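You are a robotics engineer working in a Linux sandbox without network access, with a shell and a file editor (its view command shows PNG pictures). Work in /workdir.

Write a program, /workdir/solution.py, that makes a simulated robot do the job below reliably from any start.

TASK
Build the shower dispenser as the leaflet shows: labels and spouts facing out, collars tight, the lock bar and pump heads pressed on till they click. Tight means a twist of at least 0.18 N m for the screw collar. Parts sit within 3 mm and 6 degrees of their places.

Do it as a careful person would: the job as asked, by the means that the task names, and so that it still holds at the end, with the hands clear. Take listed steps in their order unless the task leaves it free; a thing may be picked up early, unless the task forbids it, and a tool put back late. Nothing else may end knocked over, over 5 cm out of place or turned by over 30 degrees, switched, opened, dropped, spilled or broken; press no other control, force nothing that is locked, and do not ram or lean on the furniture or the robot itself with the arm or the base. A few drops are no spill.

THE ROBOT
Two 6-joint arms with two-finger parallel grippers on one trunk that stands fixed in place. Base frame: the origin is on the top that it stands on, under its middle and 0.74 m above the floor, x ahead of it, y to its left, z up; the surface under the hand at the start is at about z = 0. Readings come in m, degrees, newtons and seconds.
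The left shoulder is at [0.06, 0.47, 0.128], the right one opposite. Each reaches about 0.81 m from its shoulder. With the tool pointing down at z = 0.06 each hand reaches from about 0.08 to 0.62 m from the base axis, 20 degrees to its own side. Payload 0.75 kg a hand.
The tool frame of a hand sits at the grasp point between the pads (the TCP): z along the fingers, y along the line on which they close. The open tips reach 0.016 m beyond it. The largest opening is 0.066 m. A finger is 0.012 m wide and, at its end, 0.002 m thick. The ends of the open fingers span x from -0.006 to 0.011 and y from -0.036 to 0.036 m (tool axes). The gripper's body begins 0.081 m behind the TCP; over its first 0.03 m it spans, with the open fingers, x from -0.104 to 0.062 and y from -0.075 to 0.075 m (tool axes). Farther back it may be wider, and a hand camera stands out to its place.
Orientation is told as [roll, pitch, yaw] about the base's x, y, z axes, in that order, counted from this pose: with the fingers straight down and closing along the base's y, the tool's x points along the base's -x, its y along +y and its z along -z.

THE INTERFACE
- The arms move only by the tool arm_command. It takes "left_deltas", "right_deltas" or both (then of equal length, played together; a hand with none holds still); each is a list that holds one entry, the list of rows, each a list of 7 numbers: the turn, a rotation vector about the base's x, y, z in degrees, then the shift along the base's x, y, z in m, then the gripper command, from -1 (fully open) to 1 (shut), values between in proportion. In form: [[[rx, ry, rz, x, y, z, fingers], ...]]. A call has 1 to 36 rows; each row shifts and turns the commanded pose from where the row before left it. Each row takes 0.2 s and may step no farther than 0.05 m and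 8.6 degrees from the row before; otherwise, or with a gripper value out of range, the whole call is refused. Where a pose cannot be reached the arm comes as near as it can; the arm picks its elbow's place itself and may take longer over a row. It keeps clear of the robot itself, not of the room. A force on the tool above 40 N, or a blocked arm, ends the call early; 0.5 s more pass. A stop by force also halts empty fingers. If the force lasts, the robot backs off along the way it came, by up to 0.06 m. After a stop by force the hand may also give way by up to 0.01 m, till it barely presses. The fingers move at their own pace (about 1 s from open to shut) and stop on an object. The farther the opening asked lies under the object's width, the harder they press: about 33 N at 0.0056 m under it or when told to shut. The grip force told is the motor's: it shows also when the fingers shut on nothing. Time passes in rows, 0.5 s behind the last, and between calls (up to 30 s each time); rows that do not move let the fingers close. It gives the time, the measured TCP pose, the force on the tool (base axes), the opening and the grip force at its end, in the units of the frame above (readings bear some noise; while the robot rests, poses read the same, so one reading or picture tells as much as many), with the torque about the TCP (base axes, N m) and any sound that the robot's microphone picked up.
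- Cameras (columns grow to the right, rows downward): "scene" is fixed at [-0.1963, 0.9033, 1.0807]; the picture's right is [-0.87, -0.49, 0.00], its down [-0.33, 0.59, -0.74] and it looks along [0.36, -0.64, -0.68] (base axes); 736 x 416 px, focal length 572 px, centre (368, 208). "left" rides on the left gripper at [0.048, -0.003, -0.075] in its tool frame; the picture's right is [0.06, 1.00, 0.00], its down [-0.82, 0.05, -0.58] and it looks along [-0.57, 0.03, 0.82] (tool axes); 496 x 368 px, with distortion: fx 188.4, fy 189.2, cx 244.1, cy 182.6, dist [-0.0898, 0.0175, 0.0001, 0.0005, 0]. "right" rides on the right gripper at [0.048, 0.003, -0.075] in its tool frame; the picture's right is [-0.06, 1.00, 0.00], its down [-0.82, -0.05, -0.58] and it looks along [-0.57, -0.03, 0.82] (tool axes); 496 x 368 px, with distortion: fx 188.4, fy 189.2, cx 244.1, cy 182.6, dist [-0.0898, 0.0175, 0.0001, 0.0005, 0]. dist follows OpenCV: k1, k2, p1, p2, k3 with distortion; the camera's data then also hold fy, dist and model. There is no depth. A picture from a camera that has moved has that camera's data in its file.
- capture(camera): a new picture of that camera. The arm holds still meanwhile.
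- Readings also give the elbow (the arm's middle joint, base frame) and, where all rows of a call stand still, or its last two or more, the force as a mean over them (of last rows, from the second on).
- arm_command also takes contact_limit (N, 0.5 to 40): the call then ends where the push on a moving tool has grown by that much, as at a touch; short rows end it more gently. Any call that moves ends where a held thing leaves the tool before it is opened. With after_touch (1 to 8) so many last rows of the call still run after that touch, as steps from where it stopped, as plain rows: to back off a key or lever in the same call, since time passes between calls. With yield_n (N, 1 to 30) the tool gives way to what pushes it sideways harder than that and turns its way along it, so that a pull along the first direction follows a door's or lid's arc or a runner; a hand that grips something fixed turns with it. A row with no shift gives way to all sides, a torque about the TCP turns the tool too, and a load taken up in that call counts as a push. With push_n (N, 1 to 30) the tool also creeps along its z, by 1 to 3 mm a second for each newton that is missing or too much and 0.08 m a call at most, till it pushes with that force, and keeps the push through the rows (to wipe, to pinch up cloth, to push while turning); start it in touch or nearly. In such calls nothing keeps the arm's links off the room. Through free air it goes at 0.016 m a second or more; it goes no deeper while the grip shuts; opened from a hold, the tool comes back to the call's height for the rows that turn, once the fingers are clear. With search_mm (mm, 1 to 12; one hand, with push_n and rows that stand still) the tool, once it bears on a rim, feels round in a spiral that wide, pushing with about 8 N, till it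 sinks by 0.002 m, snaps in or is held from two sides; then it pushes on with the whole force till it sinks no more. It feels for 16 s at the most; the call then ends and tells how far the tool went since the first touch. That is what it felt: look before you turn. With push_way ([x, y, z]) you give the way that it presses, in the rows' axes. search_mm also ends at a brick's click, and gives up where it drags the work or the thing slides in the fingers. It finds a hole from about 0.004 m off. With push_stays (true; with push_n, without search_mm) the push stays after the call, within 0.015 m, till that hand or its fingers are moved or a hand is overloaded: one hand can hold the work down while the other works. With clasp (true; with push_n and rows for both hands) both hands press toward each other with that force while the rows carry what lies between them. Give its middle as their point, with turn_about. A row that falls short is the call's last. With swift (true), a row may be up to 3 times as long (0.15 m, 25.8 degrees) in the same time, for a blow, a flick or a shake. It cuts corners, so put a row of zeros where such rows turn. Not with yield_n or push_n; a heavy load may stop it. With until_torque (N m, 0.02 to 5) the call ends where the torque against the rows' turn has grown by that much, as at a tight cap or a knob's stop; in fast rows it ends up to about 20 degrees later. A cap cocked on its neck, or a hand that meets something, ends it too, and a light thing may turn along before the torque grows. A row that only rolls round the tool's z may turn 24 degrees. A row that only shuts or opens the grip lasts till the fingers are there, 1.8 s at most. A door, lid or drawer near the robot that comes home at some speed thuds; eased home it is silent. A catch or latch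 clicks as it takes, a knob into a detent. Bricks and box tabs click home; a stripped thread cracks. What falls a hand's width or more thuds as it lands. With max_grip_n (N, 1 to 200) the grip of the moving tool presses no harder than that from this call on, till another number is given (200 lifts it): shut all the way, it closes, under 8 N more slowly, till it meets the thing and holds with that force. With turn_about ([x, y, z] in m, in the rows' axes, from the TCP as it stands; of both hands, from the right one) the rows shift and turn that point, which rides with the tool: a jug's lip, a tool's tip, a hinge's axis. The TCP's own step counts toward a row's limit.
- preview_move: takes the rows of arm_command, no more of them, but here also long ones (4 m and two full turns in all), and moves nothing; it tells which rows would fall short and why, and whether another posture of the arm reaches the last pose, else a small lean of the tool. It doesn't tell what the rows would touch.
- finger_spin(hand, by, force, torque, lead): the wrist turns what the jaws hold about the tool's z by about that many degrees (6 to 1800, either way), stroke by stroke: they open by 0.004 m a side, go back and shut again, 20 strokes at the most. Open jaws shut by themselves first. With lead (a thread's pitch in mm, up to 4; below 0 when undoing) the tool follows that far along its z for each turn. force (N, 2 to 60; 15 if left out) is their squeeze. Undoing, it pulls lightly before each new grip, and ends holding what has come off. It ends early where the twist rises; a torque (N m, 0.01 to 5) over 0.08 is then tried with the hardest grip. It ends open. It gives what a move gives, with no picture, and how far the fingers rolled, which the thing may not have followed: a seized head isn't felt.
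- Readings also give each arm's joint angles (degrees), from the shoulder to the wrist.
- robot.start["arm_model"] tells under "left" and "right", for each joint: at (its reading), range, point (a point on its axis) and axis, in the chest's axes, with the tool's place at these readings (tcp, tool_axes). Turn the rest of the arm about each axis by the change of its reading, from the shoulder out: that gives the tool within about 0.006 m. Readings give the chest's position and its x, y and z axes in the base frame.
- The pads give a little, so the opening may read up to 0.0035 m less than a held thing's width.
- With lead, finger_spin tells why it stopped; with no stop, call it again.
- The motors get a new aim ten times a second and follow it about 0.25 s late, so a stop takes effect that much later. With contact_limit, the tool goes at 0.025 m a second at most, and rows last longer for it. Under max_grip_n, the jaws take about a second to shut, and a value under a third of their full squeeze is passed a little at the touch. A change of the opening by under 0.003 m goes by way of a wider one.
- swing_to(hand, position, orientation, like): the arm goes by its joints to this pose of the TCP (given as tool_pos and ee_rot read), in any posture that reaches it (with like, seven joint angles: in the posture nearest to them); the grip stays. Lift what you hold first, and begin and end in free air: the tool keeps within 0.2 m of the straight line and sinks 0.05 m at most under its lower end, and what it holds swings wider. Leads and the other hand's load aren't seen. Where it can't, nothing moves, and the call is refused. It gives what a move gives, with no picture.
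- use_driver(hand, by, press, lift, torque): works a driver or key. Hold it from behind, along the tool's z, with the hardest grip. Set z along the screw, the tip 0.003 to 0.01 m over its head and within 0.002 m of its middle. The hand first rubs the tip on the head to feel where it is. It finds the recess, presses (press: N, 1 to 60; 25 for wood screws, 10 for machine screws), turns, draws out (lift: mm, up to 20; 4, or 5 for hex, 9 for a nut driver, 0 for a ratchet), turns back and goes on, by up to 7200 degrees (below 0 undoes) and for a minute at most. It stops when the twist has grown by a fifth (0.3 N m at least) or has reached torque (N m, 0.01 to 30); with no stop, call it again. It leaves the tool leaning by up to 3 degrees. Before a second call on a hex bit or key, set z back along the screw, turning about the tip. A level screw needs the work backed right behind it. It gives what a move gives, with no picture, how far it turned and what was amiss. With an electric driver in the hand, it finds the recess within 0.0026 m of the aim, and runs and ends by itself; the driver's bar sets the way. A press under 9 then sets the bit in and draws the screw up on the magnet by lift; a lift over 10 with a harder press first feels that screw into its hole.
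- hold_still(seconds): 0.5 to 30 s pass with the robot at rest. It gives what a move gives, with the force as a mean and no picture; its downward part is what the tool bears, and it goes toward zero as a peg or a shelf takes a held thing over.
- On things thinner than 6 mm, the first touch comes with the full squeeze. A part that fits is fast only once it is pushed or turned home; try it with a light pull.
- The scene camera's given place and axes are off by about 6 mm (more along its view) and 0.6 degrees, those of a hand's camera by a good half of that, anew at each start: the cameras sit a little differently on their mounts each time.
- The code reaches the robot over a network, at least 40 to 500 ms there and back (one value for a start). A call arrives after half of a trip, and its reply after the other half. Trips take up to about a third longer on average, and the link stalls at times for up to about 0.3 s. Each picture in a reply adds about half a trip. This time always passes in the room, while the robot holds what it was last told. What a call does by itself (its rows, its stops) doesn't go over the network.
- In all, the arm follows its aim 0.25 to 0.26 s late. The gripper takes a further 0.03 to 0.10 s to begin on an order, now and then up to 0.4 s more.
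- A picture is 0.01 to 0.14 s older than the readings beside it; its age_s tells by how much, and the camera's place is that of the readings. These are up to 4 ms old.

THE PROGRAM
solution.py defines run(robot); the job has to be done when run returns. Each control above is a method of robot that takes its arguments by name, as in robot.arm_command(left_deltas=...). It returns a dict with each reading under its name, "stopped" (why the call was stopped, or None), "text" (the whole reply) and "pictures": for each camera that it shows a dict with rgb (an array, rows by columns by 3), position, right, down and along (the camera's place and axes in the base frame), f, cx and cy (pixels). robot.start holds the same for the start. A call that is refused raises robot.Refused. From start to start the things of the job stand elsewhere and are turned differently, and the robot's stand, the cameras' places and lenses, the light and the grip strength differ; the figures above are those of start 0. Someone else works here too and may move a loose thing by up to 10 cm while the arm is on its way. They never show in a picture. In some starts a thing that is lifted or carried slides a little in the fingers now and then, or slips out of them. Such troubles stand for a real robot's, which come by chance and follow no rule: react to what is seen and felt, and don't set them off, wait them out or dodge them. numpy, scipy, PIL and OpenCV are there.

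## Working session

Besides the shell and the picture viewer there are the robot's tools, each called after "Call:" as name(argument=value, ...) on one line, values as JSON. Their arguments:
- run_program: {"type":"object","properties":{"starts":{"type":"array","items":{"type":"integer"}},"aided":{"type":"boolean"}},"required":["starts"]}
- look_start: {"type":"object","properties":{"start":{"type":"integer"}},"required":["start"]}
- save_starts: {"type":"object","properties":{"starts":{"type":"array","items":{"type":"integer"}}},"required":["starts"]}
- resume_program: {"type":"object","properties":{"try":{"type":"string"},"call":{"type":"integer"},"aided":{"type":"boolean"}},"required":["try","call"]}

Start 0 reads:
clock: 0.0
left_tool_pos: [0.314, 0.1614, 0.2906]
left_ee_rot: [0.6, 0.6, -0.1]
left_force: [-0.6, -0.4, -0.3]
left_torque: [0.01, 0.01, 0.01]
left_opening: 0.0665
left_grip_force: 0.0
left_joint angles: [50.5, 10.5, 0.0, 64.4, 0.1, 106.0, 50.3]
left_elbow: [0.1333, 0.3821, 0.4115]
right_tool_pos: [0.2739, -0.0901, 0.2897]
right_ee_rot: [-0.8, 0.5, 0.4]
right_force: [-0.3, 0.1, 0.1]
right_torque: [0.01, 0.02, 0.02]
right_opening: 0.066
right_grip_force: 0.1
right_joint angles: [60.6, 19.3, 0.0, 51.6, 0.0, 110.0, 60.2]
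right_elbow: [0.1361, -0.3342, 0.3877]
chest position: [0.0001, -0.0001, 0.128]
chest axes: [[1.0, 0.0004, 0.0], [-0.0004, 1.0, 0.0], [0.0, 0.0, 1.0]]
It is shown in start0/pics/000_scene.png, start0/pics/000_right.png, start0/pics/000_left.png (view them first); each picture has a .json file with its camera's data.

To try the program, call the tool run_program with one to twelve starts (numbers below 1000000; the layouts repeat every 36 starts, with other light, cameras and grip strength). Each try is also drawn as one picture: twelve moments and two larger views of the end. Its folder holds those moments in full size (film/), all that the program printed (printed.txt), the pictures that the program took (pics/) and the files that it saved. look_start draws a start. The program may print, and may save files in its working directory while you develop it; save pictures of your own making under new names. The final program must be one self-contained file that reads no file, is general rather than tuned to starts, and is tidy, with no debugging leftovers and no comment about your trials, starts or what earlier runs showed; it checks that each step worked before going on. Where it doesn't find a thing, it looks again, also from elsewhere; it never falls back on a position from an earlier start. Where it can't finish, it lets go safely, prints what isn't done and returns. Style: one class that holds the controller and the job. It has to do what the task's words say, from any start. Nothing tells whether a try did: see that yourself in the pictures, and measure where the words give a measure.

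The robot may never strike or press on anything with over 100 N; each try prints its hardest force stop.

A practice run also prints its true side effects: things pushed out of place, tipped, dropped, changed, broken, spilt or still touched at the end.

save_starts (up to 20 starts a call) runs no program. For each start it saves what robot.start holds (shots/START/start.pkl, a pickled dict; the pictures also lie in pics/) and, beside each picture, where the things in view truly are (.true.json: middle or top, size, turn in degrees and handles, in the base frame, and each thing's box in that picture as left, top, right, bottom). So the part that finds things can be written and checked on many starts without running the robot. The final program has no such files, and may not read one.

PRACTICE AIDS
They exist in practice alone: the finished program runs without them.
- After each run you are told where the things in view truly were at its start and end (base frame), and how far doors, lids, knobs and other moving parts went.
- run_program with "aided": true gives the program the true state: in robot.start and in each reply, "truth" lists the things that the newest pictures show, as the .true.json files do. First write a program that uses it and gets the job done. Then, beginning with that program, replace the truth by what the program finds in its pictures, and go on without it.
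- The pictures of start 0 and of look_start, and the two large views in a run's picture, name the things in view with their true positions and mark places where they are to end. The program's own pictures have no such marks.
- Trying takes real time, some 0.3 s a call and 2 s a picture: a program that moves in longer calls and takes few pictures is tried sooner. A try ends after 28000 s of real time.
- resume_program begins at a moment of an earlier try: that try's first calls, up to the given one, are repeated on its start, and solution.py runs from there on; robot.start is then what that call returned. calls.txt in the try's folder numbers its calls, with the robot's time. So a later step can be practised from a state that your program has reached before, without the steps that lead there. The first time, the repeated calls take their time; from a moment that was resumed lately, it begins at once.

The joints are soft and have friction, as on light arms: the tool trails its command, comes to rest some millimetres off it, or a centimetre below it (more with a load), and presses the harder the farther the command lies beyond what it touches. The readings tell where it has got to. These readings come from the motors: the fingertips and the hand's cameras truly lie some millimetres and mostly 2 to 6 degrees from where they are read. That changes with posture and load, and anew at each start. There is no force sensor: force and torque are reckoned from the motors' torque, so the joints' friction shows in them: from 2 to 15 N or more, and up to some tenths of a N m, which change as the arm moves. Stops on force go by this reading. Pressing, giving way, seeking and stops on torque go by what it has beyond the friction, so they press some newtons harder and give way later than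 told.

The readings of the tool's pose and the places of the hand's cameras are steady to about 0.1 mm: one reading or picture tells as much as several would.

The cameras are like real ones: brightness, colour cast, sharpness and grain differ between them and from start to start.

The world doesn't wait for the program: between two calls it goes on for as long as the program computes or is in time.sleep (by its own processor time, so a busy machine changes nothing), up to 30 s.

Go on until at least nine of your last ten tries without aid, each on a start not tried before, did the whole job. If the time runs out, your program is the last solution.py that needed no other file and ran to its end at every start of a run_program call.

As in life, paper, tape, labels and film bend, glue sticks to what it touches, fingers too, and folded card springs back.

```bash
cd /workdir; ls -laR . | head -60; cat start0/pics/*.json; nproc; free -g; python3 -c "import cv2, scipy, numpy; print(cv2.__version__, scipy.__version__, numpy.__version__)"
```

```text
.:
total 16
drwxr-xr-x  4 agent agent 4096 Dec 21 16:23 .
drwxr-xr-x 22 root  root  4096 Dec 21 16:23 ..
drwxr-xr-x  2 agent agent 4096 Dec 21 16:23 pics
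drwxr-xr-x  3 agent agent 4096 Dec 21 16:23 start0

./pics:
total 8
drwxr-xr-x 2 agent agent 4096 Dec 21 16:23 .
drwxr-xr-x 4 agent agent 4096 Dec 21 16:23 ..

./start0:
total 12
drwxr-xr-x 3 agent agent 4096 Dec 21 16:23 .
drwxr-xr-x 4 agent agent 4096 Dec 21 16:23 ..
drwxr-xr-x 2 agent agent 4096 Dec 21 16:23 pics

./start0/pics:
total 892
drwxr-xr-x 2 agent agent   4096 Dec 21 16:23 .
drwxr-xr-x 3 agent agent   4096 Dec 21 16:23 ..
-rw-r--r-- 1 agent agent    274 Jan  1  1970 000_left.json
-rw-r--r-- 1 agent agent 239090 Jan  1  1970 000_left.png
-rw-r--r-- 1 agent agent    279 Jan  1  1970 000_right.json
-rw-r--r-- 1 agent agent 218638 Jan  1  1970 000_right.png
-rw-r--r-- 1 agent agent    199 Jan  1  1970 000_scene.json
-rw-r--r-- 1 agent agent 426327 Jan  1  1970 000_scene.png
{"position": [0.267, 0.1579, 0.3672], "right": [-0.057, 0.9983, 0.0109], "down": [0.8223, 0.0407, 0.5676], "along": [0.5662, 0.0413, -0.8232], "f": 188.4, "cx": 244.1, "cy": 182.6, "fy": 189.2, "dist": [-0.0898, 0.0175, 0.0001, 0.0005, 0], "model": "radial", "age_s": 0.043}{"position": [0.2262, -0.0872, 0.3662], "right": [0.0532, 0.9985, -0.0145], "down": [0.8217, -0.0355, 0.5689], "along": [0.5674, -0.0422, -0.8224], "f": 188.4, "cx": 244.1, "cy": 182.6, "fy": 189.2, "dist": [-0.0898, 0.0175, 0.0001, 0.0005, 0], "model": "radial", "age_s": 0.029}{"position": [-0.1963, 0.9033, 1.0807], "right": [-0.8709, -0.4914, 0.0], "down": [-0.332, 0.5883, -0.7373], "along": [0.3624, -0.6422, -0.6755], "f": 571.5, "cx": 368.0, "cy": 208.0, "age_s": 0.104}2
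               total        used        free      shared  buff/cache   available
Mem:               3           0           3           0           0           3
Swap:              0           0           0
4.12.0 1.16.1 2.3.5
```

View /workdir/start0/pics/000_scene.png

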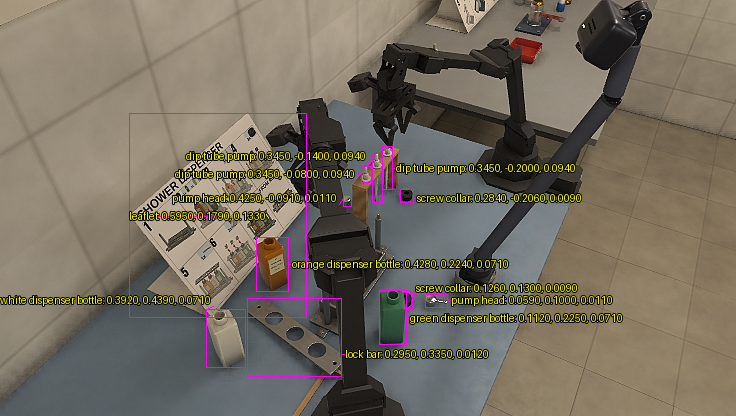

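View /workdir/start0/pics/000_right.png

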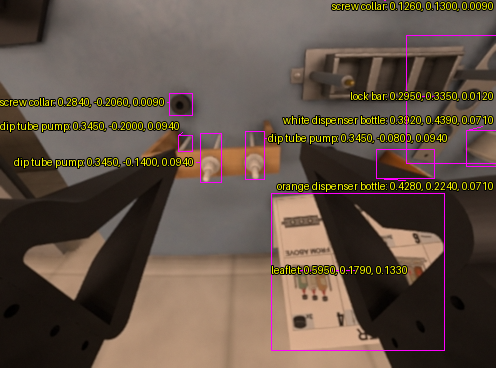

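View /workdir/start0/pics/000_left.png

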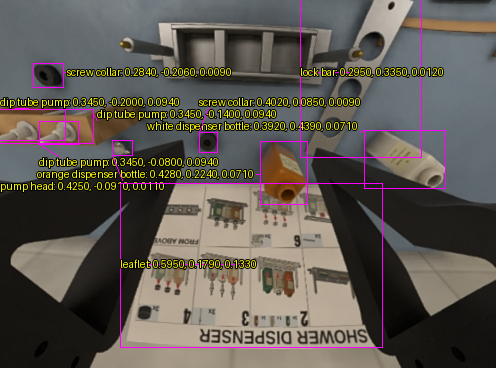

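Call:
save_starts(starts=[0,1,2,3,4,5,6,7,8,9,10,11,12,13,14,15,16,17,18,19])

```text
shots/0: start.pkl, pics/000_scene.true.json, pics/000_right.true.json, pics/000_left.true.json
shots/1: start.pkl, pics/000_scene.true.json, pics/000_right.true.json, pics/000_left.true.json
shots/2: start.pkl, pics/000_scene.true.json, pics/000_right.true.json, pics/000_left.true.json
shots/3: start.pkl, pics/000_scene.true.json, pics/000_right.true.json, pics/000_left.true.json
shots/4: start.pkl, pics/000_scene.true.json, pics/000_right.true.json, pics/000_left.true.json
shots/5: start.pkl, pics/000_scene.true.json, pics/000_right.true.json, pics/000_left.true.json
shots/6: start.pkl, pics/000_scene.true.json, pics/000_right.true.json, pics/000_left.true.json
shots/7: start.pkl, pics/000_scene.true.json, pics/000_right.true.json, pics/000_left.true.json
shots/8: start.pkl, pics/000_scene.true.json, pics/000_right.true.json, pics/000_left.true.json
shots/9: start.pkl, pics/000_scene.true.json, pics/000_right.true.json, pics/000_left.true.json
shots/10: start.pkl, pics/000_scene.true.json, pics/000_right.true.json, pics/000_left.true.json
shots/11: start.pkl, pics/000_scene.true.json, pics/000_right.true.json, pics/000_left.true.json
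shots/12: start.pkl, pics/000_scene.true.json, pics/000_right.true.json, pics/000_left.true.json
shots/13: start.pkl, pics/000_scene.true.json, pics/000_right.true.json, pics/000_left.true.json
shots/14: start.pkl, pics/000_scene.true.json, pics/000_right.true.json, pics/000_left.true.json
shots/15: start.pkl, pics/000_scene.true.json, pics/000_right.true.json, pics/000_left.true.json
shots/16: start.pkl, pics/000_scene.true.json, pics/000_right.true.json, pics/000_left.true.json
shots/17: start.pkl, pics/000_scene.true.json, pics/000_right.true.json, pics/000_left.true.json
shots/18: start.pkl, pics/000_scene.true.json, pics/000_right.true.json, pics/000_left.true.json
shots/19: start.pkl, pics/000_scene.true.json, pics/000_right.true.json, pics/000_left.true.json
```

Call:
look_start(start=1)

```text
clock: 0.0
left_tool_pos: [0.284, 0.0526, 0.2893]
left_ee_rot: [0.8, 0.4, -0.3]
left_force: [0.2, -0.9, 0.7]
left_torque: [0.02, -0.02, 0.0]
left_opening: 0.0661
left_grip_force: 0.0
left_joint angles: [61.8, 32.6, 0.0, 29.4, 0.0, 118.9, 61.5]
left_elbow: [0.1602, 0.281, 0.3473]
right_tool_pos: [0.3045, -0.1791, 0.3243]
right_ee_rot: [-0.6, 0.5, 0.2]
right_force: [-1.0, 0.0, -0.4]
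right_torque: [-0.01, -0.01, 0.02]
right_opening: 0.0659
right_grip_force: 0.0
right_joint angles: [50.0, 8.4, 0.0, 60.6, 0.0, 111.8, 49.7]
right_elbow: [0.1246, -0.39, 0.4162]
chest position: [-0.0001, 0.0002, 0.128]
chest axes: [[1.0, 0.0, 0.0], [0.0, 1.0, 0.0], [0.0, 0.0, 1.0]]
pictures: runs/002_start1/pics/000_scene.png, runs/002_start1/pics/000_right.png, runs/002_start1/pics/000_left.png
```

```bash
cd /workdir; ls shots/0 shots/0/pics; cat shots/0/pics/*.true.json; python3 -c "
import pickle
d=pickle.load(open('shots/0/start.pkl','rb'))
for k,v in d.items():
    if k=='pictures':
        for c,p in v.items(): print(c,{a:(b if a!='rgb' else b.shape) for a,b in p.items()})
    else: print(k,':',v)
"
```

```text
shots/0:
pics
start.pkl

shots/0/pics:
000_left.json
000_left.png
000_left.true.json
000_right.json
000_right.png
000_right.true.json
000_scene.json
000_scene.png
000_scene.true.json
{"time_s": 0.0, "things": [{"name": "orange dispenser bottle", "centre": [0.428, 0.224, 0.071], "size": [0.05, 0.05, 0.141], "yaw": -115.0, "tilt": 0, "foot_top_z": [0.0, 0.141], "box": [260, 141, 307, 204]}, {"name": "dip tube pump", "centre": [0.345, -0.08, 0.094], "size": [0.026, 0.026, 0.165], "yaw": -90.0, "tilt": 0, "foot_top_z": [0.011, 0.176], "box": [39, 121, 78, 144]}, {"name": "white dispenser bottle", "centre": [0.392, 0.439, 0.071], "size": [0.05, 0.05, 0.141], "yaw": -28.0, "tilt": 0, "foot_top_z": [0.0, 0.141], "box": [364, 130, 445, 188]}, {"name": "dip tube pump", "centre": [0.345, -0.14, 0.094], "size": [0.026, 0.026, 0.165], "yaw": -90.0, "tilt": 0, "foot_top_z": [0.011, 0.176], "box": [-7, 109, 93, 143]}, {"name": "green dispenser bottle", "centre": [0.112, 0.225, 0.071], "size": [0.05, 0.05, 0.141], "yaw": 33.0, "tilt": 0, "foot_top_z": [0.0, 0.141]}, {"name":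 "dip tube pump", "centre": [0.345, -0.2, 0.094], "size": [0.026, 0.026, 0.165], "yaw": -90.0, "tilt": 0, "foot_top_z": [0.011, 0.176], "box": [-8, 109, 65, 140]}, {"name": "screw collar", "centre": [0.284, -0.206, 0.009], "size": [0.034, 0.034, 0.018], "yaw": -160.0, "tilt": 0, "foot_top_z": [0.0, 0.019], "box": [33, 63, 63, 87]}, {"name": "screw collar", "centre": [0.402, 0.085, 0.009], "size": [0.034, 0.034, 0.018], "yaw": -13.0, "tilt": 0, "foot_top_z": [0.0, 0.019], "box": [199, 132, 217, 152]}, {"name": "pump head", "centre": [0.425, -0.091, 0.011], "size": [0.026, 0.051, 0.021], "yaw": 150.0, "tilt": 0, "foot_top_z": [0.0, 0.021], "box": [112, 140, 132, 155]}, {"name": "screw collar", "centre": [0.126, 0.13, 0.009], "size": [0.034, 0.034, 0.018], "yaw": 116.0, "tilt": 0, "foot_top_z": [0.0, 0.019]}, {"name": "pump head", "centre": [0.059, 0.1, 0.011], "size": [0.026, 0.051, 0.021], "yaw": -74.0, "tilt": 0, "foot_top_z": [0.0, 0.021]}, {"name": "lock bar", "centre": [0.295, 0.335, 0.012], "size": [0.264, 0.054, 0.006], "yaw": -12.0, "tilt": 5, "foot_top_z": [0.0, 0.023], "box": [300, -11, 421, 157]}, {"name": "leaflet", "centre": [0.595, 0.179, 0.133], "size": [0.42, 0.193, 0.265], "yaw": -87.0, "tilt": 0, "foot_top_z": [0.0, 0.265], "box": [120, 183, 382, 347]}]}{"time_s": 0.0, "things": [{"name": "orange dispenser bottle", "centre": [0.428, 0.224, 0.071], "size": [0.05, 0.05, 0.141], "yaw": -115.0, "tilt": 0, "foot_top_z": [0.0, 0.141], "box": [376, 149, 434, 178]}, {"name": "dip tube pump", "centre": [0.345, -0.08, 0.094], "size": [0.026, 0.026, 0.165], "yaw": -90.0, "tilt": 0, "foot_top_z": [0.011, 0.176], "box": [245, 131, 264, 179]}, {"name": "white dispenser bottle", "centre": [0.392, 0.439, 0.071], "size": [0.05, 0.05, 0.141], "yaw": -28.0, "tilt": 0, "foot_top_z":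 [0.0, 0.141], "box": [466, 130, 498, 166]}, {"name": "dip tube pump", "centre": [0.345, -0.14, 0.094], "size": [0.026, 0.026, 0.165], "yaw": -90.0, "tilt": 0, "foot_top_z": [0.011, 0.176], "box": [200, 133, 221, 182]}, {"name": "green dispenser bottle", "centre": [0.112, 0.225, 0.071], "size": [0.05, 0.05, 0.141], "yaw": 33.0, "tilt": 0, "foot_top_z": [0.0, 0.141]}, {"name": "dip tube pump", "centre": [0.345, -0.2, 0.094], "size": [0.026, 0.026, 0.165], "yaw": -90.0, "tilt": 0, "foot_top_z": [0.011, 0.176], "box": [178, 135, 192, 151]}, {"name": "screw collar", "centre": [0.284, -0.206, 0.009], "size": [0.034, 0.034, 0.018], "yaw": -160.0, "tilt": 0, "foot_top_z": [0.0, 0.019], "box": [169, 93, 192, 115]}, {"name": "screw collar", "centre": [0.402, 0.085, 0.009], "size": [0.034, 0.034, 0.018], "yaw": -13.0, "tilt": 0, "foot_top_z": [0.0, 0.019]}, {"name": "pump head", "centre": [0.425, -0.091, 0.011], "size": [0.026, 0.051, 0.021], "yaw": 150.0, "tilt": 0, "foot_top_z": [0.0, 0.021]}, {"name": "screw collar", "centre": [0.126, 0.13, 0.009], "size": [0.034, 0.034, 0.018], "yaw": 116.0, "tilt": 0, "foot_top_z": [0.0, 0.019], "box": [377, -8, 393, -2]}, {"name": "pump head", "centre": [0.059, 0.1, 0.011], "size": [0.026, 0.051, 0.021], "yaw": -74.0, "tilt": 0, "foot_top_z": [0.0, 0.021]}, {"name": "lock bar", "centre": [0.295, 0.335, 0.012], "size": [0.264, 0.054, 0.006], "yaw": -12.0, "tilt": 5, "foot_top_z": [0.0, 0.023], "box": [406, 35, 499, 163]}, {"name": "leaflet", "centre": [0.595, 0.179, 0.133], "size": [0.42, 0.193, 0.265], "yaw": -87.0, "tilt": 0, "foot_top_z": [0.0, 0.265], "box": [271, 193, 444, 350]}]}{"time_s": 0.0, "things": [{"name": "orange dispenser bottle", "centre": [0.428, 0.224, 0.071], "size": [0.05, 0.05, 0.141], "yaw": -115.0, "tilt": 0, "foot_top_z":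 [0.0, 0.141], "box": [256, 237, 288, 291]}, {"name": "dip tube pump", "centre": [0.345, -0.08, 0.094], "size": [0.026, 0.026, 0.165], "yaw": -90.0, "tilt": 0, "foot_top_z": [0.011, 0.176], "box": [361, 166, 371, 182]}, {"name": "white dispenser bottle", "centre": [0.392, 0.439, 0.071], "size": [0.05, 0.05, 0.141], "yaw": -28.0, "tilt": 0, "foot_top_z": [0.0, 0.141], "box": [206, 309, 245, 367]}, {"name": "dip tube pump", "centre": [0.345, -0.14, 0.094], "size": [0.026, 0.026, 0.165], "yaw": -90.0, "tilt": 0, "foot_top_z": [0.011, 0.176], "box": [372, 153, 382, 202]}, {"name": "green dispenser bottle", "centre": [0.112, 0.225, 0.071], "size": [0.05, 0.05, 0.141], "yaw": 33.0, "tilt": 0, "foot_top_z": [0.0, 0.141], "box": [379, 290, 406, 344]}, {"name": "dip tube pump", "centre": [0.345, -0.2, 0.094], "size": [0.026, 0.026, 0.165], "yaw": -90.0, "tilt": 0, "foot_top_z": [0.011, 0.176], "box": [382, 146, 392, 189]}, {"name": "screw collar", "centre": [0.284, -0.206, 0.009], "size": [0.034, 0.034, 0.018], "yaw": -160.0, "tilt": 0, "foot_top_z": [0.0, 0.019], "box": [400, 189, 413, 202]}, {"name": "screw collar", "centre": [0.402, 0.085, 0.009], "size": [0.034, 0.034, 0.018], "yaw": -13.0, "tilt": 0, "foot_top_z": [0.0, 0.019]}, {"name": "pump head", "centre": [0.425, -0.091, 0.011], "size": [0.026, 0.051, 0.021], "yaw": 150.0, "tilt": 0, "foot_top_z": [0.0, 0.021], "box": [343, 195, 351, 206]}, {"name": "screw collar", "centre": [0.126, 0.13, 0.009], "size": [0.034, 0.034, 0.018], "yaw": 116.0, "tilt": 0, "foot_top_z": [0.0, 0.019], "box": [403, 292, 412, 308]}, {"name": "pump head", "centre": [0.059, 0.1, 0.011], "size": [0.026, 0.051, 0.021], "yaw": -74.0, "tilt": 0, "foot_top_z": [0.0, 0.021], "box": [425, 294, 447, 307]}, {"name": "lock bar", "centre": [0.295, 0.335, 0.012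], "size": [0.264, 0.054, 0.006], "yaw": -12.0, "tilt": 5, "foot_top_z": [0.0, 0.023], "box": [247, 298, 341, 376]}, {"name": "leaflet", "centre": [0.595, 0.179, 0.133], "size": [0.42, 0.193, 0.265], "yaw": -87.0, "tilt": 0, "foot_top_z": [0.0, 0.265], "box": [129, 113, 306, 317]}]}stopped : None
text : clock: 0.0
left_tool_pos: [0.314, 0.1614, 0.2906]
left_ee_rot: [0.6, 0.6, -0.1]
left_force: [-0.6, -0.4, -0.3]
left_torque: [0.01, 0.01, 0.01]
left_opening: 0.0665
left_grip_force: 0.0
left_joint angles: [50.5, 10.5, 0.0, 64.4, 0.1, 106.0, 50.3]
left_elbow: [0.1333, 0.3821, 0.4115]
right_tool_pos: [0.2739, -0.0901, 0.2897]
right_ee_rot: [-0.8, 0.5, 0.4]
right_force: [-0.3, 0.1, 0.1]
right_torque: [0.01, 0.02, 0.02]
right_opening: 0.066
right_grip_force: 0.1
right_joint angles: [60.6, 19.3, 0.0, 51.6, 0.0, 110.0, 60.2]
right_elbow: [0.1361, -0.3342, 0.3877]
chest position: [0.0001, -0.0001, 0.128]
chest axes: [[1.0, 0.0004, 0.0], [-0.0004, 1.0, 0.0], [0.0, 0.0, 1.0]]
clock : 0.0
left_tool_pos : [0.314, 0.1614, 0.2906]
left_ee_rot : [0.6, 0.6, -0.1]
left_force : [-0.6, -0.4, -0.3]
left_torque : [0.01, 0.01, 0.01]
left_opening : 0.0665
left_grip_force : 0.0
left_joint angles : [50.5, 10.5, 0.0, 64.4, 0.1, 106.0, 50.3]
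left_elbow : [0.1333, 0.3821, 0.4115]
right_tool_pos : [0.2739, -0.0901, 0.2897]
right_ee_rot : [-0.8, 0.5, 0.4]
right_force : [-0.3, 0.1, 0.1]
right_torque : [0.01, 0.02, 0.02]
right_opening : 0.066
right_grip_force : 0.1
right_joint angles : [60.6, 19.3, 0.0, 51.6, 0.0, 110.0, 60.2]
right_elbow : [0.1361, -0.3342, 0.3877]
chest position : [0.0001, -0.0001, 0.128]
chest axes : [[1.0, 0.0004, 0.0], [-0.0004, 1.0, 0.0], [0.0, 0.0, 1.0]]
scene {'position': array([-0.1963,  0.9033,  1.0807]), 'right': array([-0.8709, -0.4914,  0.    ]), 'down': array([-0.332 ,  0.5883, -0.7373]), 'along': array([ 0.3624, -0.6422, -0.6755]), 'f': 571.5, 'cx': 368.0, 'cy': 208.0, 'age_s': 0.104, 'rgb': (416, 736, 3)}
right {'position': array([ 0.2262, -0.0872,  0.3662]), 'right': array([ 0.0532,  0.9985, -0.0145]), 'down': array([ 0.8217, -0.0355,  0.5689]), 'along': array([ 0.5674, -0.0422, -0.8224]), 'f': 188.4, 'cx': 244.1, 'cy': 182.6, 'fy': 189.2, 'dist': array([-0.0898,  0.0175,  0.0001,  0.0005,  0.    ]), 'model': 'radial', 'age_s': 0.029, 'rgb': (368, 496, 3)}
left {'position': array([0.267 , 0.1579, 0.3672]), 'right': array([-0.057 ,  0.9983,  0.0109]), 'down': array([0.8223, 0.0407, 0.5676]), 'along': array([ 0.5662,  0.0413, -0.8232]), 'f': 188.4, 'cx': 244.1, 'cy': 182.6, 'fy': 189.2, 'dist': array([-0.0898,  0.0175,  0.0001,  0.0005,  0.    ]), 'model': 'radial', 'age_s': 0.043, 'rgb': (368, 496, 3)}
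arm_model : {'left': {'at': [50.5, 10.47, 0.0, 64.41, 0.1, 105.95, 50.31], 'range': [[-175.0, 175.0], [-104.0, 70.0], [0.0, 0.0], [2.0, 178.0], [-175.0, 175.0], [-105.0, 126.0], [-175.0, 175.0]], 'point': [[0.06, 0.47, -0.048], [0.06, 0.47, 0.0], [0.06, 0.47, 0.0], [0.1319, 0.3827, 0.2842], [0.2547, 0.2338, 0.3364], [0.3161, 0.1593, 0.3625], [0.315, 0.1603, 0.2577]], 'axis': [[0.0, 0.0, -1.0], [0.7716, 0.6361, 0.0], [0.0, 0.0, 0.0], [0.7716, 0.6361, 0.0], [-0.614, 0.7449, -0.2609], [0.7719, 0.6357, -0.0016], [0.0105, -0.0102, 0.9999]], 'slides': [False, False, False, False, False, False, False], 'tcp': [0.3141, 0.1613, 0.1627], 'tool_axes': [[-0.9999, 0.0029, 0.0097], [0.003, 0.9999, 0.0101], [-0.0097, 0.0102, -0.9999]]}, 'right': {'at': [60.6, 19.32, 0.0, 51.59, 0.05, 110.03, 60.2], 'range': [[-175.0, 175.0], [-104.0, 70.0], [0.0, 0.0], [2.0, 178.0], [-175.0, 175.0], [-105.0, 126.0], [-175.0, 175.0]], 'point': [[0.06, -0.47, -0.048], [0.06, -0.47, 0.0], [0.06, -0.47, 0.0], [0.1363, -0.3346, 0.2634], [0.2291, -0.1699, 0.3288], [0.2755, -0.0876, 0.3616], [0.2746, -0.089, 0.2568]], 'axis': [[0.0, 0.0, 1.0], [-0.8712, 0.4909, 0.0], [0.0, 0.0, 0.0], [-0.8712, 0.4909, 0.0], [0.4639, 0.8233, 0.327], [-0.8713, 0.4907, 0.0008], [-0.0087, -0.0139, -0.9999]], 'slides': [False, False, False, False, False, False, False], 'tcp': [0.2738, -0.0904, 0.1618], 'tool_axes': [[-0.9999, -0.0064, 0.008], [-0.0065, 0.9999, -0.0138], [-0.0079, -0.0139, -0.9999]]}}
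```

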